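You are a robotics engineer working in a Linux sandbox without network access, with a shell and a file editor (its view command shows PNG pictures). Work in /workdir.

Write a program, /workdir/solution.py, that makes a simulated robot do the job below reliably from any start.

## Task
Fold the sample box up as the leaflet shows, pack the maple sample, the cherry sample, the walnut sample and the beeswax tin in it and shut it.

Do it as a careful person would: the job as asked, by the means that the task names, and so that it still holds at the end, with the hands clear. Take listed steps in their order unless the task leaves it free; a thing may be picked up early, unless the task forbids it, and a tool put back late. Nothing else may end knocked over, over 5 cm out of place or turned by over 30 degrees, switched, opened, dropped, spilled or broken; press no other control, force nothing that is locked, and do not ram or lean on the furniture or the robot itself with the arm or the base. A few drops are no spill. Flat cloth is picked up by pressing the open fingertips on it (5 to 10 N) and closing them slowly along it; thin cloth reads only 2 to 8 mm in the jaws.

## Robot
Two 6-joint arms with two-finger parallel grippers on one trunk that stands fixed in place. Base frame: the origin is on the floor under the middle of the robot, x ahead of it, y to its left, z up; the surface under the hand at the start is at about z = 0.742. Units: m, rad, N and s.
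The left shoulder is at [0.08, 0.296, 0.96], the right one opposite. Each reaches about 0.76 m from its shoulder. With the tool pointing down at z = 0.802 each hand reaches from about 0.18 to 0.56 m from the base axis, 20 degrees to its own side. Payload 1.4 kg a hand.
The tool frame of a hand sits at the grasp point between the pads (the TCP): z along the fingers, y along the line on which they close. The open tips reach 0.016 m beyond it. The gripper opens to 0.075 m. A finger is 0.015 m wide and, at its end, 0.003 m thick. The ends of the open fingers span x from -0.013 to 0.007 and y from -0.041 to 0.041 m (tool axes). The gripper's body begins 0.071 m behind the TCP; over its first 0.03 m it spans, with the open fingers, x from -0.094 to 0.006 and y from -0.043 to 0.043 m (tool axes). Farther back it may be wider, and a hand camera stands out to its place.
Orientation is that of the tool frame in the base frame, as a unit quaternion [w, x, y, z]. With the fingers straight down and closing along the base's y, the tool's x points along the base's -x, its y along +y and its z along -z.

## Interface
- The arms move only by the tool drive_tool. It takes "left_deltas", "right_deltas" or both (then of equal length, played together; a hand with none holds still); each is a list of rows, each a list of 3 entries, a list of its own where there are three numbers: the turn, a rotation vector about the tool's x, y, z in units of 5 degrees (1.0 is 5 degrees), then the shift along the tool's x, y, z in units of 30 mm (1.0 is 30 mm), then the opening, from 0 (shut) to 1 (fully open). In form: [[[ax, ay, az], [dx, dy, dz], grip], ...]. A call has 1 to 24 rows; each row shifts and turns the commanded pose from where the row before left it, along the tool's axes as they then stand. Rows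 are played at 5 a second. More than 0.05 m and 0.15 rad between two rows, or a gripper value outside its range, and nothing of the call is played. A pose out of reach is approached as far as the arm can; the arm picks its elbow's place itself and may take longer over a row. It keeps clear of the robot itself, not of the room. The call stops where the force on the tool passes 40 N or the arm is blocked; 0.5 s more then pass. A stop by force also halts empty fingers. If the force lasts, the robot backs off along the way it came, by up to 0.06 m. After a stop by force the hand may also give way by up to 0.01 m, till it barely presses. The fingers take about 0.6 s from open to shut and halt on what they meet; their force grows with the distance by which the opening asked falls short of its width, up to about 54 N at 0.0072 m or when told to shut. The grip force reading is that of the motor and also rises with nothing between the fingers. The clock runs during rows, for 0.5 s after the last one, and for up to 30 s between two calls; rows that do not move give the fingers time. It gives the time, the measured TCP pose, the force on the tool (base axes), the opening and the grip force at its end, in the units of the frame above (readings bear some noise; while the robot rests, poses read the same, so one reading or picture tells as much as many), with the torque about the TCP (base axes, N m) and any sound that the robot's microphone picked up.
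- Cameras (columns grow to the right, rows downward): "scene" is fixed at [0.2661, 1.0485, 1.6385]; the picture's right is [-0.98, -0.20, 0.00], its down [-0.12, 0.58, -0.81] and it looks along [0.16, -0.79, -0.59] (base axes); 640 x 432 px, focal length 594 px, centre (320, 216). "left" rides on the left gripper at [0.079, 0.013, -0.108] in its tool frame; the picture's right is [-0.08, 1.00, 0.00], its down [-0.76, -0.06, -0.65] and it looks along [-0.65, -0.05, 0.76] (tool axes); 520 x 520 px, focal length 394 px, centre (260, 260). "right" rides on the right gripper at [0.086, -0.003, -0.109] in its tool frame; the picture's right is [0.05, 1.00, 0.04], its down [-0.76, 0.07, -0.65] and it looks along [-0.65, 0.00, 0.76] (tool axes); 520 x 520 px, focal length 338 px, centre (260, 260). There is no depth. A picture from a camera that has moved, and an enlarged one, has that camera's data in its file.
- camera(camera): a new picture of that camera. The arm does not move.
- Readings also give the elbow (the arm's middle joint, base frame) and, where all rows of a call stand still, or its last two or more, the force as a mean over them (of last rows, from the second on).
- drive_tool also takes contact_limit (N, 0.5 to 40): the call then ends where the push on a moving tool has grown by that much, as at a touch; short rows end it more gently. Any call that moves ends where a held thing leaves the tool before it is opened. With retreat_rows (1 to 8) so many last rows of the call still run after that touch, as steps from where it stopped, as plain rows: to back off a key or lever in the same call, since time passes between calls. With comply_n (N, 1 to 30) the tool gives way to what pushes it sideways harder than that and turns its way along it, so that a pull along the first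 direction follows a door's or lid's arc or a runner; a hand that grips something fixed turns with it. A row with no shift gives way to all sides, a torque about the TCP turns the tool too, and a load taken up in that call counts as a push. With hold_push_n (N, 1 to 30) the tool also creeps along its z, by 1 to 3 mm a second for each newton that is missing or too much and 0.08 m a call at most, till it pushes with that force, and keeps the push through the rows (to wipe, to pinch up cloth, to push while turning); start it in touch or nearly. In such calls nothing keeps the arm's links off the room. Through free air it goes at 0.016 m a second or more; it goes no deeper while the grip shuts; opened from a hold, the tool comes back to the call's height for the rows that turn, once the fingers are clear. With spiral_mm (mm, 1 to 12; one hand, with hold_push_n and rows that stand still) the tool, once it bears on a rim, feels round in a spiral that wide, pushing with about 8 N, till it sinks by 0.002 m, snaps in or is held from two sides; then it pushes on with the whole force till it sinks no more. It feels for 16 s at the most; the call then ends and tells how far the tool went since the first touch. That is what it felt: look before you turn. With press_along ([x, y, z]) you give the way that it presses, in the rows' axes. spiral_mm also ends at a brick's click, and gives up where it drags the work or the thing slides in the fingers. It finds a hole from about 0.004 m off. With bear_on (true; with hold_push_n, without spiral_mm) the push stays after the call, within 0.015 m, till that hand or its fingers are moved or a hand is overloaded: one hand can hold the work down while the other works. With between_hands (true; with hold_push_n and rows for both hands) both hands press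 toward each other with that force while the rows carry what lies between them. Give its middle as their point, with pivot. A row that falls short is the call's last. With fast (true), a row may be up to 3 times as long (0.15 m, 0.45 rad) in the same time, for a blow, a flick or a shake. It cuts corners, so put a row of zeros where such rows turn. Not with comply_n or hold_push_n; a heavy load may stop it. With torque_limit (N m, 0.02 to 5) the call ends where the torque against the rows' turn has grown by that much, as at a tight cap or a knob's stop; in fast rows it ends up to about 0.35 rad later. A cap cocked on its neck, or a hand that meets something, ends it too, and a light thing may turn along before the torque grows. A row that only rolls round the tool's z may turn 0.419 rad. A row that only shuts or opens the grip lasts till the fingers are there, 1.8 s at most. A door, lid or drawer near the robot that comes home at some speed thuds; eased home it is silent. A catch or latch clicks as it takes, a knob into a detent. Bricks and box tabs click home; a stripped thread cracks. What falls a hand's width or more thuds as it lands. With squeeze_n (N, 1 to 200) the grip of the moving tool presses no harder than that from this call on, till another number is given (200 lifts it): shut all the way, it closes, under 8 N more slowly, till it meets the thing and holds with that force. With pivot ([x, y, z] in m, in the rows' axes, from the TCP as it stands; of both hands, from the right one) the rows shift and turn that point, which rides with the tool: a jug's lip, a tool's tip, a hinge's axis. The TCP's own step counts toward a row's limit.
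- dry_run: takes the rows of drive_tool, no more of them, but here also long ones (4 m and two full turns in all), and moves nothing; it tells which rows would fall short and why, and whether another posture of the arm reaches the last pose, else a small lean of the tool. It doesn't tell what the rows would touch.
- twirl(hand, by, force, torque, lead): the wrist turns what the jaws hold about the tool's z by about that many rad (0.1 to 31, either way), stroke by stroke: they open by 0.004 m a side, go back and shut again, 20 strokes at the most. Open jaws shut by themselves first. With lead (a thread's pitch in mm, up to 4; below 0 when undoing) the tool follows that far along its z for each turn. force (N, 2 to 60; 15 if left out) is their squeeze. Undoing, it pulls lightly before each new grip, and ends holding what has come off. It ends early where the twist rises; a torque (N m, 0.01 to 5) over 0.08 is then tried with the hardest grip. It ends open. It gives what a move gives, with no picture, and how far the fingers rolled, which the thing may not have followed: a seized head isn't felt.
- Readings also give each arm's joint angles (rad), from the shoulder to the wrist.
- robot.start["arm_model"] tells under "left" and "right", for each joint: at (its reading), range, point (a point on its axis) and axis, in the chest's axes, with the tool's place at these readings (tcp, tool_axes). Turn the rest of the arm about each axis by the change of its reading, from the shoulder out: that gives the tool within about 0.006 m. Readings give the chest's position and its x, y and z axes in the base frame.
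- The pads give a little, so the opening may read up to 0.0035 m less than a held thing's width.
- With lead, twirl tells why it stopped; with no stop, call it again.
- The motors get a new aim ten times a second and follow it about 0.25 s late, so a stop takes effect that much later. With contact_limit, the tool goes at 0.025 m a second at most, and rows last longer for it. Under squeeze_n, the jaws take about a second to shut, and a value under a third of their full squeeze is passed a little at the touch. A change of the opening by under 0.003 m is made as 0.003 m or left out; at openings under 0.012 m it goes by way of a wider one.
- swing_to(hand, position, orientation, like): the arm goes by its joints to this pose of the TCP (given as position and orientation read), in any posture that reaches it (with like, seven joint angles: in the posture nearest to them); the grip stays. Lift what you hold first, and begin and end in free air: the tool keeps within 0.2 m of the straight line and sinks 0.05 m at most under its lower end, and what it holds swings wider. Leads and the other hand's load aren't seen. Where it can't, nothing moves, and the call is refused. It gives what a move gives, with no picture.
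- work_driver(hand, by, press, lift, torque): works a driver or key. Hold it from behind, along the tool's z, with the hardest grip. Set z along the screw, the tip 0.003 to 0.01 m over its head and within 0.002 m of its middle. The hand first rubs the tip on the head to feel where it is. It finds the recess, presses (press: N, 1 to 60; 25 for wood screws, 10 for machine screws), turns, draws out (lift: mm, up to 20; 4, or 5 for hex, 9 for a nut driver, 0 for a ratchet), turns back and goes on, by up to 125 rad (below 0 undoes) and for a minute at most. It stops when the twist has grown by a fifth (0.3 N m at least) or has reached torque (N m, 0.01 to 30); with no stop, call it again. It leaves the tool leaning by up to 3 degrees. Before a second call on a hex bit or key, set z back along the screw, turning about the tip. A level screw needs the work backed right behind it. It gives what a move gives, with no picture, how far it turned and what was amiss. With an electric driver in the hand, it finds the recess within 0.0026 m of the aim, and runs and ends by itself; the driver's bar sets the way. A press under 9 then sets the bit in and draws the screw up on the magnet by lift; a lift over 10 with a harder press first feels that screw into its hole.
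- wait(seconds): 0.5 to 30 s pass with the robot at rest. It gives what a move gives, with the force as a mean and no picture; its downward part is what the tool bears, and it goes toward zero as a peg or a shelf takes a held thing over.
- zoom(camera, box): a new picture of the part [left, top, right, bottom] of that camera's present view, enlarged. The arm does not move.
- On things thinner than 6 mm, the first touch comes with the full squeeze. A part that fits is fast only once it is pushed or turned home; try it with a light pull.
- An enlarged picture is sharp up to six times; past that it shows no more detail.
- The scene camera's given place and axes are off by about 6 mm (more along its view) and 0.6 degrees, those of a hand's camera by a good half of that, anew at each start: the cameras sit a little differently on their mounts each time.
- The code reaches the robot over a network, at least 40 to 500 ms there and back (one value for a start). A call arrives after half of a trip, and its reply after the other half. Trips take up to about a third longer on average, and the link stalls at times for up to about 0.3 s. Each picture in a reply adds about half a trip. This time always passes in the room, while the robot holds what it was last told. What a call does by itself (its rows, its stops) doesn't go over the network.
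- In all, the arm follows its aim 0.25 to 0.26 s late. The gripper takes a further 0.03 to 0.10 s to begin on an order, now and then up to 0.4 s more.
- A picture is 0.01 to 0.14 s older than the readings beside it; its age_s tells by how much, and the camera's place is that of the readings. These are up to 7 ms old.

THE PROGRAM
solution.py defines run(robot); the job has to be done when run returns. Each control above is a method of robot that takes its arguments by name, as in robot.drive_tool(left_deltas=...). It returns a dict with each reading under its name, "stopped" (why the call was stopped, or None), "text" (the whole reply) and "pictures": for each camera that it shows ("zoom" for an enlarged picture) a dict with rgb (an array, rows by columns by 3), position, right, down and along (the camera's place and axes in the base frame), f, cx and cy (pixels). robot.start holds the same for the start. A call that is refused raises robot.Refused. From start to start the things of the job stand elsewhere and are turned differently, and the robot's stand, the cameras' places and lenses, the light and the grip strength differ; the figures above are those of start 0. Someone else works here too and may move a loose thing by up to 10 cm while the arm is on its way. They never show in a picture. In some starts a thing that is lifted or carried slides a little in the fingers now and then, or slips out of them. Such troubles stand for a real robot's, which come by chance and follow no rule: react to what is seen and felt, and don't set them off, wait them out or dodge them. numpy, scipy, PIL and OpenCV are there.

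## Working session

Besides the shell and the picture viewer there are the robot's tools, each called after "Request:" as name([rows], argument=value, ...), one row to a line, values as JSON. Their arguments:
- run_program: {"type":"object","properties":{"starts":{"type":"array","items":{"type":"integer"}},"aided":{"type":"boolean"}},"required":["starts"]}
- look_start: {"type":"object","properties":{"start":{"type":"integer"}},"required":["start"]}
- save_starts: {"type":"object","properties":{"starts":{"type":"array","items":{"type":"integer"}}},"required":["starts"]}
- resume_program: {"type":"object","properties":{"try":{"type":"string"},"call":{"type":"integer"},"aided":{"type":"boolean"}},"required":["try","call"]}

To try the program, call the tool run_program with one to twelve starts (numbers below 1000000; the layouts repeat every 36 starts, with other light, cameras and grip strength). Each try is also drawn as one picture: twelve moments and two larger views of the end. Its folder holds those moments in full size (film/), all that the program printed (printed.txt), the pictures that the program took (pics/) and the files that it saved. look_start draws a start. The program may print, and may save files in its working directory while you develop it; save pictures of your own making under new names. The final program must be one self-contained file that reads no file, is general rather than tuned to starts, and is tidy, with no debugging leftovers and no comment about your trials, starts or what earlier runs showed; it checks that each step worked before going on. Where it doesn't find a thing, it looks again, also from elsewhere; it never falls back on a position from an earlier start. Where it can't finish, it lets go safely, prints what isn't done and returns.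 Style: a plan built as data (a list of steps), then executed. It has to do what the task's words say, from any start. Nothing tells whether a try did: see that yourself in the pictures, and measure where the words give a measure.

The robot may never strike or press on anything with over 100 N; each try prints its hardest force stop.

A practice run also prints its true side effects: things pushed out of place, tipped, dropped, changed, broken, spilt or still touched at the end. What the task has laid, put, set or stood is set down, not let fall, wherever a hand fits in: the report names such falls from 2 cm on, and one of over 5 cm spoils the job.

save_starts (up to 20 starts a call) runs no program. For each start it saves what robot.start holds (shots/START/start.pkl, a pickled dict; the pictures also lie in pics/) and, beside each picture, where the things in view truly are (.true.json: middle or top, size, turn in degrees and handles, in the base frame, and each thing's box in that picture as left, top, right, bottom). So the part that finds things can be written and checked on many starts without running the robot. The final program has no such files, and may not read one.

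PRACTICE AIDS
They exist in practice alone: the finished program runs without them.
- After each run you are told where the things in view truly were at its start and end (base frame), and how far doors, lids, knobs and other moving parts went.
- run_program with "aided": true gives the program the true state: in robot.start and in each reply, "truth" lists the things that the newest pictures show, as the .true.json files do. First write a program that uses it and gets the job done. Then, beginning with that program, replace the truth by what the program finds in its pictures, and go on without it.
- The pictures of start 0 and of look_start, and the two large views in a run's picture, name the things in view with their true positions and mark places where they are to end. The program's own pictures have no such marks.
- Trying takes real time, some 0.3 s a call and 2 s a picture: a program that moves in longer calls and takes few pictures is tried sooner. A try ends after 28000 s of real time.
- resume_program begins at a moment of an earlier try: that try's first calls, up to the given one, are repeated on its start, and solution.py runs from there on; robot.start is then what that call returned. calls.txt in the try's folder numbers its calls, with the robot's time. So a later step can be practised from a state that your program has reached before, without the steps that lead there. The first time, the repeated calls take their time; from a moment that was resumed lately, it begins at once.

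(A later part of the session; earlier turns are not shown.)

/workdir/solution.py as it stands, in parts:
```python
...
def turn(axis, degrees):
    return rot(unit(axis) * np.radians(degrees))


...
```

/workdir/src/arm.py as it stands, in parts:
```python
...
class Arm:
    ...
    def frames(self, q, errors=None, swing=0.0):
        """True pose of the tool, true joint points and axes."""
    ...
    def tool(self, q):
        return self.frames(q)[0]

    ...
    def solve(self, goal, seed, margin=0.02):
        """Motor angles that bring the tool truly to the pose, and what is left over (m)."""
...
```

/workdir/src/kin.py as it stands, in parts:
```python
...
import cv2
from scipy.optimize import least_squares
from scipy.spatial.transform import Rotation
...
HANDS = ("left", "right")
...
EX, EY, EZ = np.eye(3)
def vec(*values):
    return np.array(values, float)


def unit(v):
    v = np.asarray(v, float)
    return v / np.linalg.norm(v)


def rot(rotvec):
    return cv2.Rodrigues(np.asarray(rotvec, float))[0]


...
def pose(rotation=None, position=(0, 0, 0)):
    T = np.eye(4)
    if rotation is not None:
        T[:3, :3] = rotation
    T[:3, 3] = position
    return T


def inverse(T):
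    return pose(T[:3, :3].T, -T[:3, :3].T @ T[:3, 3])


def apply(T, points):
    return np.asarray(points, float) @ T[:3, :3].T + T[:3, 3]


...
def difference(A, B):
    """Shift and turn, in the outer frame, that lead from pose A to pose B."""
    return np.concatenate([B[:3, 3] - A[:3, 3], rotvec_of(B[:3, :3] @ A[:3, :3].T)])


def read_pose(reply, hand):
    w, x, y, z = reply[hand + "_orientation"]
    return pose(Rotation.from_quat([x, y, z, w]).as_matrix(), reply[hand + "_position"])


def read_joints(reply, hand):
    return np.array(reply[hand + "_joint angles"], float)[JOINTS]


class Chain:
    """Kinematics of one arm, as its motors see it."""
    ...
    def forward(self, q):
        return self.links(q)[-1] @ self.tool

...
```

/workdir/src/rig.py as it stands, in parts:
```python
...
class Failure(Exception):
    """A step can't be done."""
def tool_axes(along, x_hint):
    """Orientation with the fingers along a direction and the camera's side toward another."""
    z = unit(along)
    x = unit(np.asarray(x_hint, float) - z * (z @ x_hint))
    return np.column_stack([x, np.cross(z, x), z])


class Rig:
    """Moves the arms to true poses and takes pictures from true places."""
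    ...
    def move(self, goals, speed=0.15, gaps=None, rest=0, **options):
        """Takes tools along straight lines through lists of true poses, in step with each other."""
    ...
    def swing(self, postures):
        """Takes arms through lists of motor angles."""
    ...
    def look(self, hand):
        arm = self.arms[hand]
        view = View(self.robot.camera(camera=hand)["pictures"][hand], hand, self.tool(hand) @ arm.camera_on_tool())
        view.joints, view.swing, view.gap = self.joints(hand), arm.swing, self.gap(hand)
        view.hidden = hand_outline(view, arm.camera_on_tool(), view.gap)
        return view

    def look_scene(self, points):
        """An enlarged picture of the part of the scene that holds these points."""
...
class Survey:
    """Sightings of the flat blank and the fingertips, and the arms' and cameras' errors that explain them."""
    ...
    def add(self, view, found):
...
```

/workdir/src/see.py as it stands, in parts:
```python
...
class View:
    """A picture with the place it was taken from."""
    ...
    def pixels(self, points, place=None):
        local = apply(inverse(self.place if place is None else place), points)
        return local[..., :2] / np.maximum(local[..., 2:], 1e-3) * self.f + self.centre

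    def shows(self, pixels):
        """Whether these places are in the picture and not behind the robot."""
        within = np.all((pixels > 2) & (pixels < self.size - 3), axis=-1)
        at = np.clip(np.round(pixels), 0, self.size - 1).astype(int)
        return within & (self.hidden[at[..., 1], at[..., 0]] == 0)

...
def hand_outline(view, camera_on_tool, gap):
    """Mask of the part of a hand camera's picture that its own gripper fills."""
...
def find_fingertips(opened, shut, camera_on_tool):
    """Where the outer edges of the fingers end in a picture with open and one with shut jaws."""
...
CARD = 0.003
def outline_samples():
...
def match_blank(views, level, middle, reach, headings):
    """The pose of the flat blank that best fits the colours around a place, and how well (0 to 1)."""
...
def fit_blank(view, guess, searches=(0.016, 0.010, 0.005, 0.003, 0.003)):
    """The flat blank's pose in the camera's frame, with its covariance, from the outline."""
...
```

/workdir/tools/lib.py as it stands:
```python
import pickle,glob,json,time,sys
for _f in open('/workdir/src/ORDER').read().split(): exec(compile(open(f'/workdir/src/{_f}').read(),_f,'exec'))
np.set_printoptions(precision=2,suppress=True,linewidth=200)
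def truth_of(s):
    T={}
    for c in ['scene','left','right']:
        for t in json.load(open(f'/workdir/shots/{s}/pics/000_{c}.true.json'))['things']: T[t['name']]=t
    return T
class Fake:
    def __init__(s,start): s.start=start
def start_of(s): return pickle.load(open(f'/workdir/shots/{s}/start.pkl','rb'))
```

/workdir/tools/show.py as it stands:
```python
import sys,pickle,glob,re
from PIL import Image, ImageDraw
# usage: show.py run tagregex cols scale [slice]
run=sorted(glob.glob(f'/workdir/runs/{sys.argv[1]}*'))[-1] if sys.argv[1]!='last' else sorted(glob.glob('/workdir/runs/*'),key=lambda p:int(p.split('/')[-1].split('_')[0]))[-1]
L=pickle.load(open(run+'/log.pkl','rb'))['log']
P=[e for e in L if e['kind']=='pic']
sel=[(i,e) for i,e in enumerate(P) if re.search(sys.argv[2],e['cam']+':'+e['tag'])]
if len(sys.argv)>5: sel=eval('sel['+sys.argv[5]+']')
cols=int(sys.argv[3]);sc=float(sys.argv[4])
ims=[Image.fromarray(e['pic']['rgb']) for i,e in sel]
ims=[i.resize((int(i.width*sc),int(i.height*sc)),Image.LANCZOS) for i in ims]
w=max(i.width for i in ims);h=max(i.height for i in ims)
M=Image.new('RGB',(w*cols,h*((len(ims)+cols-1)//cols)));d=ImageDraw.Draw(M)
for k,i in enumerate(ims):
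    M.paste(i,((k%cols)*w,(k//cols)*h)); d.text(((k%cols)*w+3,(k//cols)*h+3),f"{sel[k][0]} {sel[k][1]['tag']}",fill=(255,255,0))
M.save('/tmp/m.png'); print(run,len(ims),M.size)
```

View /tmp/m.png

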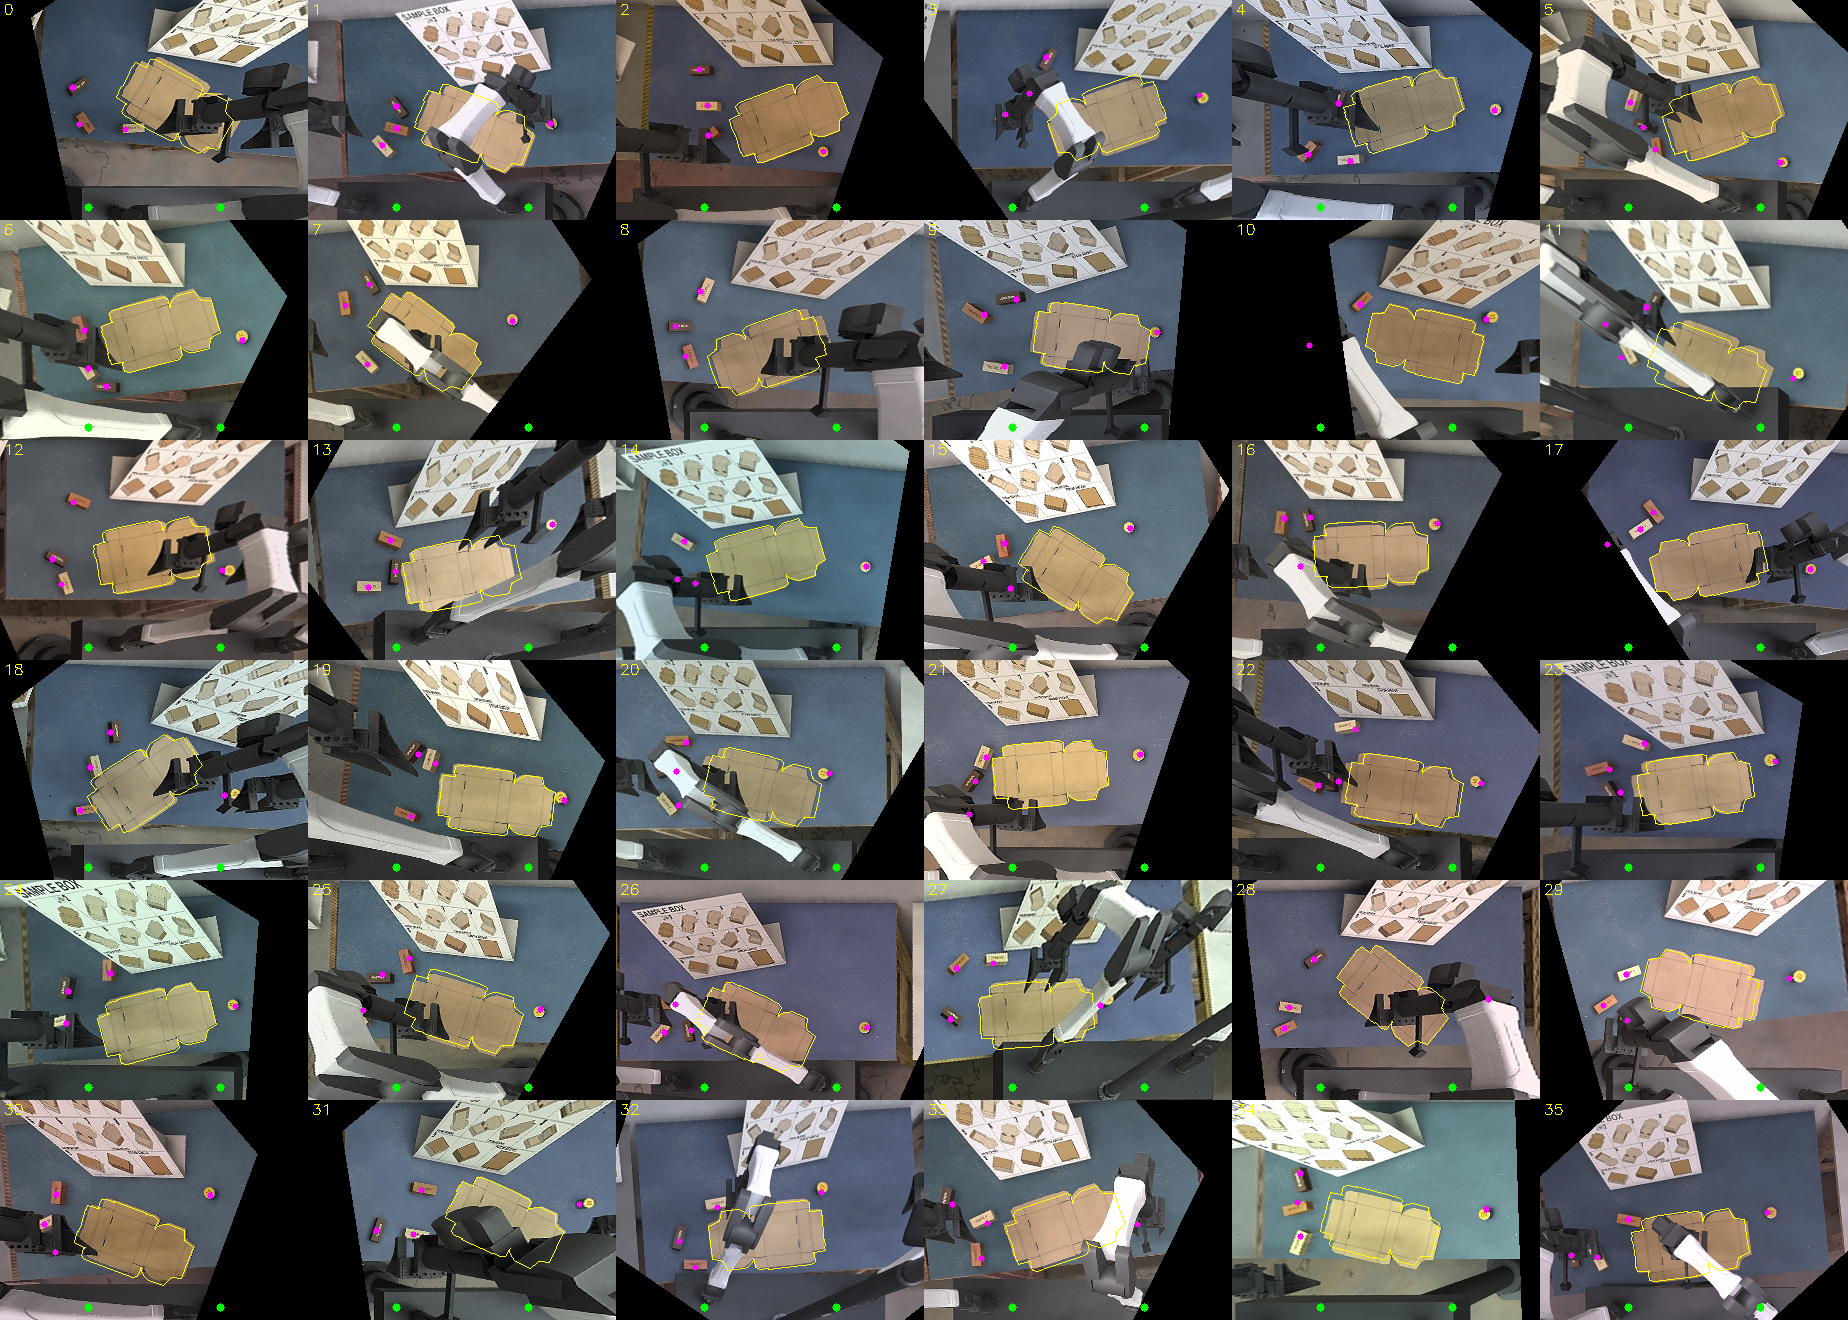

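```bash
cd /workdir; cat > src/space.py <<'E'


# ---------------------------------------------------------------- free space

def hand_balls(gap, camera):
    """Balls (x, y, z, radius in the tool frame) that cover a hand and its camera."""
    half = gap / 2
    finger = [(-0.001, 0.0015, 0.012, 0.005), (-0.004, 0.002, 0.002, 0.009), (-0.008, 0.004, -0.014, 0.014),
              (-0.008, 0.008, -0.034, 0.015), (-0.028, 0.008, -0.036, 0.015), (-0.008, 0.013, -0.062, 0.019),
              (-0.033, 0.013, -0.060, 0.018), (-0.058, 0.013, -0.063, 0.018), (-0.082, 0.013, -0.070, 0.018)]
    balls = [(x, side * (half + y), z, r) for side in (1, -1) for x, y, z, r in finger]
    balls += [(x, y, -0.085, 0.026) for x in (-0.013, -0.044, -0.075) for y in (-0.026, 0.026)]
    balls += [(-0.044, 0, -0.115, 0.036), (-0.044, 0, -0.15, 0.036), (-0.044, 0, -0.185, 0.04), (-0.085, 0, -0.11, 0.02)]
    rod = vec(-0.02, 0, -0.125)
    balls += [(*(rod + (camera - rod) * share), 0.011) for share in (0.2, 0.4, 0.6, 0.8)]
    return np.array(balls + [(*(camera + vec(0.008, 0, -0.01)), 0.021)])


def arm_balls(arm, q, gap):
    """Balls (base frame) that cover an arm from the shoulder to the fingertips."""
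    T, points, axes = arm.frames(q)
    hand = hand_balls(gap, arm.mount[:3, 3])
    hand[:, :3] = apply(T, hand[:, :3])
    forearm = points[2] + rot(-axes[2] * 1.33) @ unit(points[3] - points[2]) * 0.06
    links = [(*(a + (b - a) * share), radius) for a, b, count, radius in
             ((points[1], points[2], 6, 0.046), (forearm, points[3], 7, 0.041), (points[3], points[4], 3, 0.042))
             for share in np.linspace(0, 1, count)]
    return np.vstack([hand, links])


class Block:
    """An obstacle: a cuboid given by its pose and its extent in that frame."""

    def __init__(self, place, low, high):
        self.into = inverse(place)
        self.middle, self.half = (vec(*high) + low) / 2, (vec(*high) - low) / 2

    def clearance(self, balls):
        beyond = np.abs(apply(self.into, balls[:, :3]) - self.middle) - self.half
        return np.min(np.linalg.norm(np.maximum(beyond, 0), axis=1) + np.minimum(beyond.max(axis=1), 0) - balls[:, 3])


class Balls:
    """An obstacle made of balls."""

    def __init__(self, balls):
        self.balls = balls

    def clearance(self, balls):
        return np.min(cdist(balls[:, :3], self.balls[:, :3]) - balls[:, 3:] - self.balls[:, 3])


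TRUNK = [Block(np.eye(4), (-0.2, -0.42, 0.83), (0.13, 0.42, 0.895)),
         Block(np.eye(4), (-0.12, -0.06, 0.0), (0.03, 0.06, 1.6))]


def find_way(arm, goal, gap, obstacles, wish=0.025):
    """Motor angles to pass through from the arm's aim to a goal, clear of the obstacles; None if there's no way."""
    def room(q):
        balls = arm_balls(arm, q, gap)
        return min(obstacle.clearance(balls) for obstacle in obstacles)

    start = arm.aim
    ends = [(q, min(wish, room(q) - 0.002)) for q in (start, goal)]

    def free(q):
        return room(q) > min([wish] + [least + 0.04 * np.abs(q - end).max() for end, least in ends])

    def straight(a, b):
        shares = np.linspace(0, 1, 2 + int(np.abs(b - a) @ vec(1, 1, 1, 0.6, 0.5, 0.35) / 0.05))[1:]
        return all(free(a + (b - a) * share) for share in random.permutation(shares))

    random = np.random.default_rng(0)
    if straight(start, goal):
        return [goal]
    trees = [[(start, None)], [(goal, None)]]
    for attempt in range(1500):
        tree, other = trees[attempt % 2], trees[1 - attempt % 2]
        spread = min(1.0, 0.2 + attempt / 150) * vec(0.5, 0.6, 0.6, 0.7, 0.6, 0.7)
        aim = start + (goal - start) * random.uniform() + random.normal(size=6) * spread - vec(0, 0.2, 0, 0, 0, 0)
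        near = min(tree, key=lambda node: np.abs(node[0] - aim).sum())
        q = near[0] + (aim - near[0]) * random.choice([0.25, 0.5, 1.0])
        q = np.clip(q, arm.chain.low + SAFE_FROM_LOW, arm.chain.high - SAFE_FROM_HIGH)
        if not straight(near[0], q):
            continue
        tree.append((q, near))
        for link in (other[0], min(other, key=lambda node: np.abs(node[0] - q).sum())):
            if straight(q, link[0]):
                halves = []
                for node in (tree[-1], link)[::1 - 2 * (attempt % 2)]:
                    halves.append([])
                    while node:
                        halves[-1].append(node[0])
                        node = node[1]
                stops, way = halves[0][::-1] + halves[1], []
                while len(stops) > 1:
                    stops = stops[next(k for k in range(len(stops) - 1, 0, -1) if k == 1 or straight(stops[0], stops[k])):]
                    way.append(stops[0])
                return way
    return None


SAFE_FROM_LOW = vec(0.1, 0.3, 0.35, 0.1, 0.3, 0.05)
SAFE_FROM_HIGH = vec(0.1, 0.1, 0.3, 0.03, 0.3, 0.05)
E
sed -i 's/^from scipy.optimize import least_squares/from scipy.optimize import least_squares\nfrom scipy.spatial.distance import cdist/' src/kin.py
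cat > src/job0.py <<'E'


class Job:
    def __init__(self, robot):
        self.rig = Rig(robot)
        self.table = 0.742
        self.fixed = [Block(np.eye(4), (0.68, -0.4, 0), (1, 0.2, 1.05))]
        self.box = None

    def obstacles(self, hand):
        other = self.rig.arms[HANDS[hand == "left"]]
        return TRUNK + self.fixed + [Block(np.eye(4), (0.1, -2, 0), (2, 2, self.table)),
                                     Balls(arm_balls(other, other.aim, other.grip * 0.075))]

    def travel(self, hand, q, extra=()):
        arm = self.rig.arms[hand]
        way = find_way(arm, q, arm.grip * 0.075, self.obstacles(hand) + list(extra))
        if way is None or not self.rig.swing({hand: way}):
            raise Failure(f"the {hand} arm finds no free way")

    def park(self, hand):
        self.travel(hand, vec(-0.3, -0.7, 2.2, 1.2, 1.57, 0))

    def survey_postures(self, hand, blank, count):
        arm, random = self.rig.arms[hand], np.random.default_rng(1)
        obstacles, points = self.obstacles(hand), apply(blank, outline_samples()[0])
        view = View(self.rig.robot.start["pictures"][hand], hand)
        view.hidden = hand_outline(view, arm.mount, 0)
        found = []
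        for _ in range(6000):
            q = random.uniform((-0.3, -0.2, 0.5, -0.2, 0.7, -1.9), (1.4, 1.3, 2.4, 1.5, 2.4, 1.9))
            T = arm.chain.forward(q)
            if not 0.08 < T[2, 3] - self.table < 0.2 or np.linalg.norm(T[:2, 3] - blank[:2, 3]) > 0.25:
                continue
            seen = points[view.shows(view.pixels(points, T @ arm.mount))]
            if len(seen) > 170 and np.linalg.svd(seen - seen.mean(axis=0))[1][1] > 0.07 * len(seen) ** 0.5:
                balls = arm_balls(arm, q, 0)
                if min(o.clearance(balls) - (0.01 if o in TRUNK else 0.06) for o in obstacles) > 0:
                    found.append(q)
        chosen = [arm.aim]
        for _ in range(count):
            chosen.append(found[np.argmax(cdist(found, chosen, w=vec(3, 3, 2, 2, 3, 0.5)).min(axis=1))])
        order, rest = [chosen[0]], chosen[1:]
        while rest:
            order.append(rest.pop(np.argmin(cdist(rest, order[-1:]))))
        print('candidates', len(found))
        return order[1:]

    def survey(self):
        rig = self.rig
        views = [rig.scene] + [View(rig.robot.start["pictures"][hand], hand) for hand in HANDS]
        blank, _ = match_blank(views, self.table, (0.45, 0), 0.3, range(0, 360, 4))
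        survey = Survey(rig, blank)

        def sight(view):
            heading = np.degrees(np.arctan2(survey.blank[1, 0], survey.blank[0, 0]))
            guess, _ = match_blank([view], survey.blank[2, 3], apply(survey.blank, (0, 0.07, 0)), 0.06,
                                   heading + np.arange(-10, 11, 2))
            found = fit_blank(view, guess)
            if found:
                d = difference(survey.blank, view.place @ found[0]); print(view.camera, d[:3]*1000, np.degrees(d[3:]))
                survey.add(view, found)
                survey.solve()
            else: print('no fit', view.camera)
            return found

        for hand in HANDS:
            self.park(hand)
        sight(rig.look_scene(apply(blank, outline_samples()[0] * 1.15)))
        for hand in HANDS:
            arm = rig.arms[hand]
            place = apply(survey.blank, (0, 0.05, 0.085))
            way = unit((place - arm.chain.points[0]) * (1, 1, 0))
            q, miss = arm.solve(pose(tool_axes(way * 0.4 - EZ, -way), place - way * 0.09), vec(0.6, 0.5, 1.4, 1, 1.57, 0))
            self.travel(hand, q)
            rig.move({}, gaps={hand: 0.075}, rest=2)
            opened = rig.look(hand)
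            rig.move({}, gaps={hand: 0.0}, rest=2)
            shut = rig.look(hand)
            tips = find_fingertips(opened, shut, arm.mount); print(tips, opened.gap, shut.gap)
            survey.fingertips[hand] = (opened, opened.gap - shut.gap, tips)
            sight(shut)
            for q in self.survey_postures(hand, survey.blank, 10):
                self.travel(hand, q, [Block(np.eye(4), (0.1, -2, 0), (2, 2, self.table + 0.035))])
                sight(rig.look(hand))
            self.park(hand)
        self.box = survey.blank
        self.table = self.box[2, 3] - CARD / 2
E
cat > src/dev.py <<'E'


import pickle, time, os, traceback
np.set_printoptions(precision=1,suppress=True,linewidth=200)
class Spy:
    """Logs every call."""
    def __init__(s,robot):
        s.robot=robot; s.start=robot.start; s.Refused=robot.Refused; s.log=[]; s.n=0; s.tag=''; s.last=robot.start; s.truth={}; s.job=None
    def __getattr__(s,name):
        f=getattr(s.robot,name)
        def call(**kw):
            s.n+=1
            r=f(**kw)
            if 'clock' in r:
                s.last=r; s.log.append(dict(kind='move',n=s.n,tag=s.tag,r={k:v for k,v in r.items() if k not in('pictures','truth')}))
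                extra=[l for l in r['text'].split('\n') if not l.startswith(('left_','right_','clock','chest','left joints','right joints'))]
                if extra: print('   [%d]'%s.n,' | '.join(extra)[:300])
            for k,p in (r.get('pictures') or {}).items():
                if r.get('truth'): s.truth={t['name'].replace('sample box ',''):t for t in r['truth']}
                s.log.append(dict(kind='pic',n=s.n,cam=kw.get('camera',k),tag=s.tag,pic=p,truth=s.truth,r={k:v for k,v in s.last.items() if k not in('pictures','truth')}))
            return r
        return call
def angles(spy):
    T=spy.truth; b=T.get('sample box')
    return ' '.join('%s=%g'%(''.join(w[0] for w in n.split()) if n!='lid' else 'lid',t['now']) for n,t in sorted(T.items()) if 'now' in t and abs(t['now'])>0.4)+(' box %s %s tilt %s'%(b['centre'],b['yaw'],b['tilt']) if b else '')
def checkpoint(job,name):
    spy=job.rig.robot; job.rig.robot=None
    pickle.dump((job,spy.n,spy.start),open('ck_%s.pkl'%name,'wb')); job.rig.robot=spy
    print('CHECKPOINT',name,'call',spy.n,'clock',spy.last['clock'])
E
cat > exp/e2.py <<'E'

def run(robot):
    spy=Spy(robot); print(__name__, os.getcwd(), os.path.exists('/workdir/src'))
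    try:
        job=Job(spy); job.survey()
        print(job.box*1000); [print(a.errors.reshape(-1,6)*1000) for a in job.rig.arms.values()]
        checkpoint(job,'survey')
    except Exception: traceback.print_exc()
    finally:
        pickle.dump(dict(start=spy.start,log=spy.log),open('log.pkl','wb'))
E
echo kin.py see.py arm.py rig.py space.py job0.py > src/ORDER
(cd src; cat $(cat ORDER) dev.py ../exp/e2.py) > solution.py
```

```text
(no output)
```

Request:
run_program(starts=[2], aided=true)

```text
start 2: the program ran to its end; ended at 0 s after 0 calls; force stops 0; side effects: none; picture: runs/006_start2/film.png
truly, at the start (base frame, m): sample box middle [0.441, -0.019, 0.737], turned -159.0 degrees; maple sample middle [0.522, 0.287, 0.744], turned 90.0 degrees; sample box inside top [0.442, -0.02, 0.739], turned -159.0 degrees; cherry sample middle [0.386, 0.282, 0.744], turned -52.0 degrees; walnut sample middle [0.685, 0.321, 0.744], turned 93.0 degrees; beeswax tin middle [0.312, -0.243, 0.745], turned -84.0 degrees; sample box right side middle [0.327, -0.062, 0.737], turned to 0.0 degrees (shut 90.0, open 0.0); sample box right front ear middle [0.289, 0.039, 0.737], turned to -0.0 degrees (shut 90.0, open 0.0); sample box inner wall middle [0.383, 0.135, 0.737], turned to -0.0 degrees (shut 90.0, open 0.0); sample box wall top middle [0.393, 0.109, 0.737], turned to -0.0 degrees (shut 90.0, open 0.0); sample box right back ear middle [0.365, -0.162, 0.737], turned to 0.0 degrees (shut 90.0, open 0.0); sample box front wall middle [0.403, 0.082, 0.737], turned to -0.0 degrees (shut 90.0, open 0.0); sample box left front ear middle [0.517, 0.125, 0.737], turned to -0.0 degrees (shut 90.0, open 0.0); sample box back wall middle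 [0.479, -0.119, 0.737], turned to -0.0 degrees (shut 90.0, open 0.0); sample box right lid wing middle [0.412, -0.257, 0.737], turned to 0.0 degrees (shut 90.0, open 0.0); sample box left side middle [0.555, 0.025, 0.737], turned to 0.0 degrees (shut 90.0, open 0.0)
truly, at the end (base frame, m): sample box middle [0.441, -0.019, 0.737], turned -159.0 degrees; maple sample middle [0.522, 0.287, 0.744], turned 90.0 degrees; sample box inside top [0.442, -0.02, 0.739], turned -159.0 degrees; cherry sample middle [0.386, 0.282, 0.744], turned -52.0 degrees; walnut sample middle [0.685, 0.321, 0.744], turned 93.0 degrees; beeswax tin middle [0.312, -0.243, 0.745], turned -84.0 degrees; sample box right side middle [0.327, -0.062, 0.737], turned to 0.0 degrees (shut 90.0, open 0.0); sample box right front ear middle [0.289, 0.039, 0.737], turned to -0.0 degrees (shut 90.0, open 0.0); sample box inner wall middle [0.383, 0.135, 0.737], turned to -0.0 degrees (shut 90.0, open 0.0); sample box wall top middle [0.393, 0.109, 0.737], turned to -0.0 degrees (shut 90.0, open 0.0); sample box right back ear middle [0.365, -0.162, 0.737], turned to 0.0 degrees (shut 90.0, open 0.0); sample box front wall middle [0.403, 0.082, 0.737], turned to -0.0 degrees (shut 90.0, open 0.0); sample box left front ear middle [0.517, 0.125, 0.737], turned to -0.0 degrees (shut 90.0, open 0.0); sample box back wall middle [0.479, -0.119, 0.737], turned to -0.0 degrees (shut 90.0, open 0.0); sample box right lid wing middle [0.412, -0.257, 0.737], turned to 0.0 degrees (shut 90.0, open 0.0); sample box left side middle [0.555, 0.025, 0.737], turned to 0.0 degrees (shut 90.0, open 0.0)
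truly, parts that move: sample box right side turns from 90 (shut) to 0 (open) degrees: 0 at the start, 0 to 0 on the way, 0 at the end; sample box right front ear turns from 90 (shut) to 0 (open) degrees: -0 at the start, -0 to -0 on the way, -0 at the end; sample box inner wall turns from 90 (shut) to 0 (open) degrees: -0 at the start, -0 to -0 on the way, -0 at the end; sample box wall top turns from 90 (shut) to 0 (open) degrees: -0 at the start, -0 to -0 on the way, -0 at the end; sample box right back ear turns from 90 (shut) to 0 (open) degrees: 0 at the start, 0 to 0 on the way, 0 at the end; sample box front wall turns from 90 (shut) to 0 (open) degrees: -0 at the start, -0 to -0 on the way, -0 at the end; sample box left front ear turns from 90 (shut) to 0 (open) degrees: -0 at the start, -0 to -0 on the way, -0 at the end; sample box back wall turns from 90 (shut) to 0 (open) degrees: -0 at the start, -0 to -0 on the way, -0 at the end
<run_path> /workdir/runs/006_start2 True
Traceback (most recent call last):
  File "solution.py", line 788, in run
    job=Job(spy); job.survey()
                  ~~~~~~~~~~^^
  File "solution.py", line 734, in survey
    self.park(hand)
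    ~~~~~~~~~^^^^^^
  File "solution.py", line 688, in park
    self.travel(hand, vec(-0.3, -0.7, 2.2, 1.2, 1.57, 0))
    ~~~~~~~~~~~^^^^^^^^^^^^^^^^^^^^^^^^^^^^^^^^^^^^^^^^^^
  File "solution.py", line 685, in travel
    raise Failure(f"the {hand} arm finds no free way")
<run_path>.Failure: the left arm finds no free way
```

```bash
cd /workdir; head -50 runs/$(ls runs | tail -1)/printed.txt
```

```text
<run_path> /workdir/runs/006_start2 True
Traceback (most recent call last):
  File "solution.py", line 788, in run
    job=Job(spy); job.survey()
                  ~~~~~~~~~~^^
  File "solution.py", line 734, in survey
    self.park(hand)
    ~~~~~~~~~^^^^^^
  File "solution.py", line 688, in park
    self.travel(hand, vec(-0.3, -0.7, 2.2, 1.2, 1.57, 0))
    ~~~~~~~~~~~^^^^^^^^^^^^^^^^^^^^^^^^^^^^^^^^^^^^^^^^^^
  File "solution.py", line 685, in travel
    raise Failure(f"the {hand} arm finds no free way")
<run_path>.Failure: the left arm finds no free way
```

```bash
cd /workdir; cat >> tools/lib.py <<'E'
class Kinematic:
    """Stand-in robot: perfect tracking, no pictures."""
    Refused=RuntimeError
    def __init__(s,start,last=None):
        s.start=start; s.r=dict(last or start); s.ch={h:Chain(start,h) for h in HANDS}; s.T={h:read_pose(s.r,h) for h in HANDS}; s.q={h:read_joints(s.r,h) for h in HANDS}; s.trace=[]
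    def drive_tool(s,**kw):
        r=dict(s.r); n=0
        for h in HANDS:
            for a,d,g in kw.get(h+'_deltas',[]):
                a=np.radians(5)*np.array(a); d=0.03*np.array(d); assert np.linalg.norm(a)<=0.15 and np.linalg.norm(d)<=0.05,(a,d)
                s.T[h]=s.T[h]@pose(rot(a),d); s.q[h],e=s.ch[h].solve(s.T[h],s.q[h]); r[h+'_finger_gap']=g*0.075
                n=len(kw[h+'_deltas'])
            r[h+'_position']=s.T[h][:3,3]; r[h+'_orientation']=np.roll(Rotation.from_matrix(s.T[h][:3,:3]).as_quat(),1); r[h+'_joint angles']=np.insert(s.q[h],2,0); r[h+'_mean force']=[0,0,0]
        r['clock']+=n*0.2+0.8; s.r=r; return r
E
cat > /tmp/f.py <<'E'
exec(open('/workdir/tools/lib.py').read())
job=Job(Kinematic(start_of(2))); arm=job.rig.arms['left']
for q in (arm.aim,vec(-0.3,-0.7,2.2,1.2,1.57,0),vec(-0.3,-0.5,1.8,1.4,1.57,0),vec(-0.3,-1.0,2.2,1.3,1.57,0)):
    b=arm_balls(arm,q,0.075); print([round(o.clearance(b),3) for o in job.obstacles('left')]); print(arm.frames(q)[1].tolist().__repr__()[:0],arm.frames(q)[1][1:].ravel(),arm.tool(q)[:3,3],b[-10])
E
python3 /tmp/f.py
```

```text
[np.float64(0.019), np.float64(0.195), np.float64(0.249), np.float64(0.173), np.float64(0.135)]
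 [0.08 0.3  0.96 0.12 0.29 1.22 0.37 0.23 1.21 0.4  0.22 1.13 0.36 0.23 1.1 ] [0.32 0.23 0.97] [0.14 0.28 1.28 0.04]
[np.float64(0.019), np.float64(0.15), np.float64(0.417), np.float64(0.173), np.float64(0.255)]
 [ 0.08  0.31  0.96 -0.08  0.26  1.16  0.15  0.33  1.24  0.21  0.35  1.19  0.19  0.34  1.14] [0.2  0.34 1.  ] [-0.09  0.25  1.22  0.04]
[np.float64(0.019), np.float64(0.163), np.float64(0.413), np.float64(0.173), np.float64(0.268)]
 [ 0.08  0.31  0.96 -0.04  0.27  1.19  0.17  0.33  1.31  0.23  0.35  1.26  0.21  0.35  1.21] [0.23 0.35 1.08] [-0.06  0.26  1.25  0.04]
[np.float64(0.019), np.float64(0.135), np.float64(0.473), np.float64(0.173), np.float64(0.261)]
 [ 0.08  0.31  0.96 -0.13  0.24  1.1   0.06  0.3   1.25  0.14  0.32  1.21  0.13  0.32  1.16] [0.17 0.33 1.03] [-0.15  0.23  1.16  0.04]
```

```bash
cd /workdir; sed -i 's/return np.vstack(\[hand, links\])/return np.vstack([hand, links[1:]])/' src/space.py
cat > /tmp/f.py <<'E'
exec(open('/workdir/tools/lib.py').read())
job=Job(Kinematic(start_of(2)))
for h in HANDS: job.park(h)
for h in HANDS:
    t=time.time()
    for q in job.survey_postures(h,pose(turn(EZ,-159),[0.441,-0.019,0.737]),10):
        job.travel(h,q); print(np.degrees(q),job.rig.reply['clock'],time.time()-t)
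    job.park(h)
E
python3 /tmp/f.py; cat > mk <<'E'
#!/bin/bash
cd /workdir/src; cat $(cat ORDER) dev.py ../exp/$1.py > ../solution.py; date
E
chmod +x mk; ./mk e2
cat > out <<'E'
#!/bin/bash
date; d=$(ls -d /workdir/runs/* | sort -V | tail -1); echo $d; cut -c1-${2:-220} $d/printed.txt | tail -${1:-80}
E
chmod +x out
```

```text
candidates 148
[  9.64  18.36 110.99  64.04  64.14  53.64] 7.0 0.852992057800293
[50.95 34.96 87.57  7.65 78.94 77.1 ] 9.6 0.8957440853118896
[  9.77  26.62 122.97  -8.23  46.72 106.33] 12.0 0.9322571754455566
[ 72.21  23.84  90.36  79.53 116.83 100.14] 15.4 0.9925591945648193
[ 2.4  67.01 44.36 84.34 43.39 38.36] 18.8 1.056593656539917
[ 12.75  45.11  57.44  84.4   82.7  -75.05] 23.0 1.112353801727295
[ 54.76  65.35  38.67  61.94 127.33 -63.48] 25.4 1.151308298110962
[  59.44   45.14   85.19    4.4   111.65 -107.98] 27.599999999999998 1.1945278644561768
[  17.14   28.66   97.71   24.85   64.64 -100.79] 29.799999999999997 1.2301714420318604
[ 67.77   8.83 135.79  -3.72 120.48 -40.97] 31.999999999999996 1.2783005237579346
candidates 86
[ 11.67   1.59 117.37  62.48  66.45  12.51] 37.8 0.7343235015869141
[-4.68 53.33 70.8  77.69 52.63 16.8 ] 39.8 0.7745306491851807
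[ 24.01  31.85  77.56  58.32  67.17 -70.27] 43.8 0.8248684406280518
[  36.35   12.25  122.04   25.73   99.28 -100.23] 46.0 0.8608310222625732
[  8.35  31.28 110.77  -1.29  46.56 -91.59] 48.2 0.8956396579742432
[ 41.74  42.93  97.58  46.74 133.16 -15.79] 52.0 0.9629464149475098
[ 68.41  16.28  97.27  44.27 107.3   84.36] 55.4 1.0121257305145264
[ 19.02  18.29 127.46  12.17  44.6  108.76] 58.4 1.058220624923706
[ 18.88  55.63  39.29  85.25  88.06 100.56] 61.199999999999996 1.1170835494995117
[  36.87   59.15   44.66   85.27  121.1  -103.01] 68.8 1.2031383514404297
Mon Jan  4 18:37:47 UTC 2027
```

Request:
run_program(starts=[2], aided=true)

```text
start 2: the program ran to its end; ended at 61 s after 34 calls; force stops 0; side effects: none; picture: runs/007_start2/film.png
truly, at the start (base frame, m): sample box middle [0.441, -0.019, 0.737], turned -159.0 degrees; maple sample middle [0.522, 0.287, 0.744], turned 90.0 degrees; sample box inside top [0.442, -0.02, 0.739], turned -159.0 degrees; cherry sample middle [0.386, 0.282, 0.744], turned -52.0 degrees; walnut sample middle [0.685, 0.321, 0.744], turned 93.0 degrees; beeswax tin middle [0.312, -0.243, 0.745], turned -84.0 degrees; sample box right side middle [0.327, -0.062, 0.737], turned to 0.0 degrees (shut 90.0, open 0.0); sample box right front ear middle [0.289, 0.039, 0.737], turned to -0.0 degrees (shut 90.0, open 0.0); sample box inner wall middle [0.383, 0.135, 0.737], turned to -0.0 degrees (shut 90.0, open 0.0); sample box wall top middle [0.393, 0.109, 0.737], turned to -0.0 degrees (shut 90.0, open 0.0); sample box right back ear middle [0.365, -0.162, 0.737], turned to 0.0 degrees (shut 90.0, open 0.0); sample box front wall middle [0.403, 0.082, 0.737], turned to -0.0 degrees (shut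 90.0, open 0.0); sample box left front ear middle [0.517, 0.125, 0.737], turned to -0.0 degrees (shut 90.0, open 0.0); sample box back wall middle [0.479, -0.119, 0.737], turned to -0.0 degrees (shut 90.0, open 0.0); sample box right lid wing middle [0.412, -0.257, 0.737], turned to 0.0 degrees (shut 90.0, open 0.0); sample box left side middle [0.555, 0.025, 0.737], turned to 0.0 degrees (shut 90.0, open 0.0)
truly, at the end (base frame, m): sample box middle [0.441, -0.019, 0.737], turned -159.0 degrees; maple sample middle [0.522, 0.287, 0.744], turned 90.0 degrees; sample box inside top [0.442, -0.02, 0.739], turned -159.0 degrees; cherry sample middle [0.386, 0.282, 0.744], turned -52.0 degrees; walnut sample middle [0.685, 0.321, 0.744], turned 93.0 degrees; beeswax tin middle [0.312, -0.243, 0.745], turned -84.0 degrees; sample box right back ear middle [0.365, -0.162, 0.737], turned to 0.0 degrees (shut 90.0, open 0.0); sample box right side middle [0.327, -0.062, 0.737], turned to 0.0 degrees (shut 90.0, open 0.0); sample box back wall middle [0.479, -0.119, 0.737], turned to -0.0 degrees (shut 90.0, open 0.0); sample box right lid wing middle [0.412, -0.257, 0.737], turned to 0.0 degrees (shut 90.0, open 0.0); sample box lid middle [0.515, -0.214, 0.737], turned to 0.0 degrees (shut 90.0, open 0.0); sample box right front ear middle [0.289, 0.039, 0.737], turned to -0.0 degrees (shut 90.0, open 0.0); sample box front wall middle [0.403, 0.082, 0.737], turned to -0.0 degrees (shut 90.0, open 0.0); sample box left back ear middle [0.593, -0.075, 0.737], turned to 0.0 degrees (shut 90.0, open 0.0); sample box wall top middle [0.393, 0.109, 0.737], turned to -0.0 degrees (shut 90.0, open 0.0); sample box left side middle [0.555, 0.025, 0.737], turned to 0.0 degrees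 (shut 90.0, open 0.0)
truly, parts that move: sample box right side turns from 90 (shut) to 0 (open) degrees: 0 at the start, 0 to 0 on the way, 0 at the end; sample box right front ear turns from 90 (shut) to 0 (open) degrees: -0 at the start, -0 to -0 on the way, -0 at the end; sample box inner wall turns from 90 (shut) to 0 (open) degrees: -0 at the start, -0 to -0 on the way, -0 at the end; sample box wall top turns from 90 (shut) to 0 (open) degrees: -0 at the start, -0 to -0 on the way, -0 at the end; sample box right back ear turns from 90 (shut) to 0 (open) degrees: 0 at the start, 0 to 0 on the way, 0 at the end; sample box front wall turns from 90 (shut) to 0 (open) degrees: -0 at the start, -0 to -0 on the way, -0 at the end; sample box left front ear turns from 90 (shut) to 0 (open) degrees: -0 at the start, -0 to -0 on the way, -0 at the end; sample box back wall turns from 90 (shut) to 0 (open) degrees: -0 at the start, -0 to -0 on the way, -0 at the end
<run_path> /workdir/runs/007_start2 True
scene [  6.    4.9 -13. ] [-0.4 -0.1  0.9]
[[178.7 275.3]
 [356.4 246.2]
 [261.  261.7]
 [271.9 260. ]] 0.0749 0.0
left [ 0.6  0.1 -4.4] [0.6 1.7 0.2]
candidates 146
left [3.3 6.1 5.6] [-0.1 -0.  -0.8]
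left [-1.5 -0.4  3.8] [-0.  -0.5  0. ]
left [ 1.  -0.8 -4.7] [-0.6 -0.2  0.1]
left [ 0.6  2.8 -5. ] [ 0.6 -1.2  0.4]
left [-1.7 -7.4  2.7] [-0.4 -0.6 -0. ]
left [-0.8  0.7  0. ] [ 0.1 -0.3 -0.2]
left [-0.6  0.6 -0.4] [ 0.3 -0.2 -0.1]
left [-2.4  3.5 -2.2] [ 0.3  0.  -0.2]
left [-0.8 -0.2 -0. ] [-0.   0.   0.3]
left [ 4.1  3.  -0.3] [-0.  -0.1  0.4]
None 0.0749 0.0
right [-25.2  -9.7 -14.3] [-5.1  4.3  3.8]
Traceback (most recent call last):
  File "solution.py", line 788, in run
    job=Job(spy); job.survey()
                  ~~~~~~~~~~^^
  File "solution.py", line 748, in survey
    sight(shut)
    ~~~~~^^^^^^
  File "solution.py", line 729, in sight
    survey.solve()
    ~~~~~~~~~~~~^^
  File "solution.py", line 548, in solve
    value = self.misses(camera, e, self.blank)
  File "solution.py", line 530, in misses
    thickness = (tips[3] - tips[2]) / 2
                 ~~~~^^^
TypeError: 'NoneType' object is not subscriptable
```

```bash
cd /workdir; ./out | head -40
```

```text
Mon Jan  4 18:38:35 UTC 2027
/workdir/runs/007_start2
<run_path> /workdir/runs/007_start2 True
scene [  6.    4.9 -13. ] [-0.4 -0.1  0.9]
[[178.7 275.3]
 [356.4 246.2]
 [261.  261.7]
 [271.9 260. ]] 0.0749 0.0
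left [ 0.6  0.1 -4.4] [0.6 1.7 0.2]
candidates 146
left [3.3 6.1 5.6] [-0.1 -0.  -0.8]
left [-1.5 -0.4  3.8] [-0.  -0.5  0. ]
left [ 1.  -0.8 -4.7] [-0.6 -0.2  0.1]
left [ 0.6  2.8 -5. ] [ 0.6 -1.2  0.4]
left [-1.7 -7.4  2.7] [-0.4 -0.6 -0. ]
left [-0.8  0.7  0. ] [ 0.1 -0.3 -0.2]
left [-0.6  0.6 -0.4] [ 0.3 -0.2 -0.1]
left [-2.4  3.5 -2.2] [ 0.3  0.  -0.2]
left [-0.8 -0.2 -0. ] [-0.   0.   0.3]
left [ 4.1  3.  -0.3] [-0.  -0.1  0.4]
None 0.0749 0.0
right [-25.2  -9.7 -14.3] [-5.1  4.3  3.8]
Traceback (most recent call last):
  File "solution.py", line 788, in run
    job=Job(spy); job.survey()
                  ~~~~~~~~~~^^
  File "solution.py", line 748, in survey
    sight(shut)
    ~~~~~^^^^^^
  File "solution.py", line 729, in sight
    survey.solve()
    ~~~~~~~~~~~~^^
  File "solution.py", line 548, in solve
    value = self.misses(camera, e, self.blank)
  File "solution.py", line 530, in misses
    thickness = (tips[3] - tips[2]) / 2
                 ~~~~^^^
TypeError: 'NoneType' object is not subscriptable
```

```bash
cd /workdir; python3 tools/show.py 007 right 2 0.8
```

```text
/workdir/runs/007_start2 2 (832, 416)
```

View /tmp/m.png

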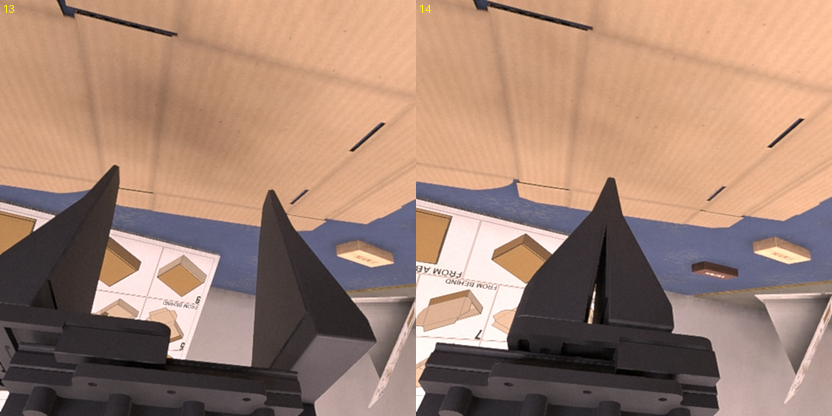

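```bash
cd /workdir; python3 - <<'E'
s=open('src/job0.py').read()
s=s.replace("pose(tool_axes(way * 0.4 - EZ, -way), place - way * 0.09)","pose(tool_axes(-EZ, -way), place - way * 0.07)")
open('src/job0.py','w').write(s)
E
cat > exp/e2.py <<'E'
TIP=vec(-0.001,0,0.016)
def at(R,p,tip=TIP): return pose(R,np.asarray(p)-R@tip)
def run(robot):
    spy=Spy(robot)
    try:
        job=Job(spy); job.survey(); rig=job.rig
        print(job.box[:3,3]*1000); [print(a.errors.reshape(-1,6)[[0,4,5]].ravel()*1000) for a in job.rig.arms.values()]
        checkpoint(job,'survey')
        for h,p in (('left',vec(0.29,0.19,job.table)),('right',vec(0.40,-0.37,job.table))):
          for along,xh in (((0,0,-1),-EX),((0.6,0,-0.8),-EX),((-0.35,0,-0.9),-EX),((0.6,0,-0.8),EY)):
            arm=rig.arms[h]; R=tool_axes(along,xh)
            q,m=arm.solve(at(R,p+EZ*0.03),vec(0.3,0.5,1.4,1,1.57,0))
            if m>1e-3: print('no reach'); continue
            job.travel(h,q); rig.move({h:at(R,p+EZ*0.01)})
            print(h,along,xh)
            for dz in (6,3,0,-3,-6,-10,-15):
                rig.move({h:at(R,p+EZ*dz/1000)},rest=2)
                print('   ',dz,(apply(rig.tool(h),TIP)-p)*1000,np.array(rig.reply[h+'_mean force']))
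            rig.move({h:at(R,p+EZ*0.04)})
          job.park(h)
    except Exception: traceback.print_exc()
    finally:
        pickle.dump(dict(start=spy.start,log=spy.log),open('log.pkl','wb'))
        print(' '*1600)
E
./mk e2
```

```text
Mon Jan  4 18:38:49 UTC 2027
```

Request:
run_program(starts=[2], aided=true)

```text
start 2: the program ran to its end; ended at 111 s after 57 calls; force stops 0; side effects: none; picture: runs/008_start2/film.png
truly, at the start (base frame, m): sample box middle [0.441, -0.019, 0.737], turned -159.0 degrees; maple sample middle [0.522, 0.287, 0.744], turned 90.0 degrees; sample box inside top [0.442, -0.02, 0.739], turned -159.0 degrees; cherry sample middle [0.386, 0.282, 0.744], turned -52.0 degrees; walnut sample middle [0.685, 0.321, 0.744], turned 93.0 degrees; beeswax tin middle [0.312, -0.243, 0.745], turned -84.0 degrees; sample box right side middle [0.327, -0.062, 0.737], turned to 0.0 degrees (shut 90.0, open 0.0); sample box right front ear middle [0.289, 0.039, 0.737], turned to -0.0 degrees (shut 90.0, open 0.0); sample box inner wall middle [0.383, 0.135, 0.737], turned to -0.0 degrees (shut 90.0, open 0.0); sample box wall top middle [0.393, 0.109, 0.737], turned to -0.0 degrees (shut 90.0, open 0.0); sample box right back ear middle [0.365, -0.162, 0.737], turned to 0.0 degrees (shut 90.0, open 0.0); sample box front wall middle [0.403, 0.082, 0.737], turned to -0.0 degrees (shut 90.0, open 0.0); sample box left front ear middle [0.517, 0.125, 0.737], turned to -0.0 degrees (shut 90.0, open 0.0); sample box back wall middle [0.479, -0.119, 0.737], turned to -0.0 degrees (shut 90.0, open 0.0); sample box right lid wing middle [0.412, -0.257, 0.737], turned to 0.0 degrees (shut 90.0, open 0.0); sample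 box left side middle [0.555, 0.025, 0.737], turned to 0.0 degrees (shut 90.0, open 0.0)
truly, at the end (base frame, m): sample box middle [0.441, -0.019, 0.737], turned -159.0 degrees; maple sample middle [0.522, 0.287, 0.744], turned 90.0 degrees; sample box inside top [0.442, -0.02, 0.739], turned -159.0 degrees; cherry sample middle [0.386, 0.282, 0.744], turned -52.0 degrees; walnut sample middle [0.685, 0.321, 0.744], turned 93.0 degrees; beeswax tin middle [0.312, -0.243, 0.745], turned -84.0 degrees; sample box right lid wing middle [0.412, -0.257, 0.737], turned to 0.0 degrees (shut 90.0, open 0.0); sample box right back ear middle [0.365, -0.162, 0.737], turned to 0.0 degrees (shut 90.0, open 0.0); sample box inner wall middle [0.383, 0.135, 0.737], turned to -0.0 degrees (shut 90.0, open 0.0); sample box wall top middle [0.393, 0.109, 0.737], turned to -0.0 degrees (shut 90.0, open 0.0); sample box right front ear middle [0.289, 0.039, 0.737], turned to -0.0 degrees (shut 90.0, open 0.0); sample box right side middle [0.327, -0.062, 0.737], turned to 0.0 degrees (shut 90.0, open 0.0); sample box front wall middle [0.403, 0.082, 0.737], turned to -0.0 degrees (shut 90.0, open 0.0); sample box lid middle [0.515, -0.214, 0.737], turned to 0.0 degrees (shut 90.0, open 0.0); sample box lid flap middle [0.55, -0.305, 0.737], turned to 0.0 degrees (shut 90.0, open 0.0)
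truly, parts that move: sample box right side turns from 90 (shut) to 0 (open) degrees: 0 at the start, 0 to 0 on the way, 0 at the end; sample box right front ear turns from 90 (shut) to 0 (open) degrees: -0 at the start, -0 to -0 on the way, -0 at the end; sample box inner wall turns from 90 (shut) to 0 (open) degrees: -0 at the start, -0 to -0 on the way, -0 at the end; sample box wall top turns from 90 (shut) to 0 (open) degrees: -0 at the start, -0 to -0 on the way, -0 at the end; sample box right back ear turns from 90 (shut) to 0 (open) degrees: 0 at the start, 0 to 0 on the way, 0 at the end; sample box front wall turns from 90 (shut) to 0 (open) degrees: -0 at the start, -0 to -0 on the way, -0 at the end; sample box left front ear turns from 90 (shut) to 0 (open) degrees: -0 at the start, -0 to -0 on the way, -0 at the end; sample box back wall turns from 90 (shut) to 0 (open) degrees: -0 at the start, -0 to -0 on the way, -0 at the end
 -3.9  1.7] [ 0.4 -1.1 -0.3]
right [-14.2   3.7  -0.3] [0.5 0.7 1.4]
right [-4.8  2.7 -4.2] [-0.4  0.3  0.4]
right [-3.5  2.6 -0.8] [ 0.3 -0.   0.4]
right [-0.   0.9  0.5] [ 0.  -0.  -0.2]
right [ 0.3 -2.6 -0.6] [ 0.1 -0.4 -0.2]
[448.3 -16.7 735.3]
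[ -6.6  23.4  -8.2 -17.  -17.3   3.4   2.2   1.   -3.    1.4 -28.8   0.6  -0.3   0.1  -3.    1.6  -0.8  12.3]
[ -6.7   1.9  11.5 -86.2  -8.8  83.8  -8.1  -0.5   2.1   2.7 -13.   -0.6  -0.6   0.   -3.2  -3.9   3.3  -7.1]
Traceback (most recent call last):
  File "solution.py", line 791, in run
    checkpoint(job,'survey')
    ~~~~~~~~~~^^^^^^^^^^^^^^
  File "solution.py", line 782, in checkpoint
    pickle.dump((job,spy.n,spy.start),open('ck_%s.pkl'%name,'wb')); job.rig.robot=spy
    ~~~~~~~~~~~^^^^^^^^^^^^^^^^^^^^^^^^^^^^^^^^^^^^^^^^^^^^^^^^^^^
_pickle.PicklingError: Can't pickle <class '<run_path>.Job'>: import of module '<run_path>' failed
```

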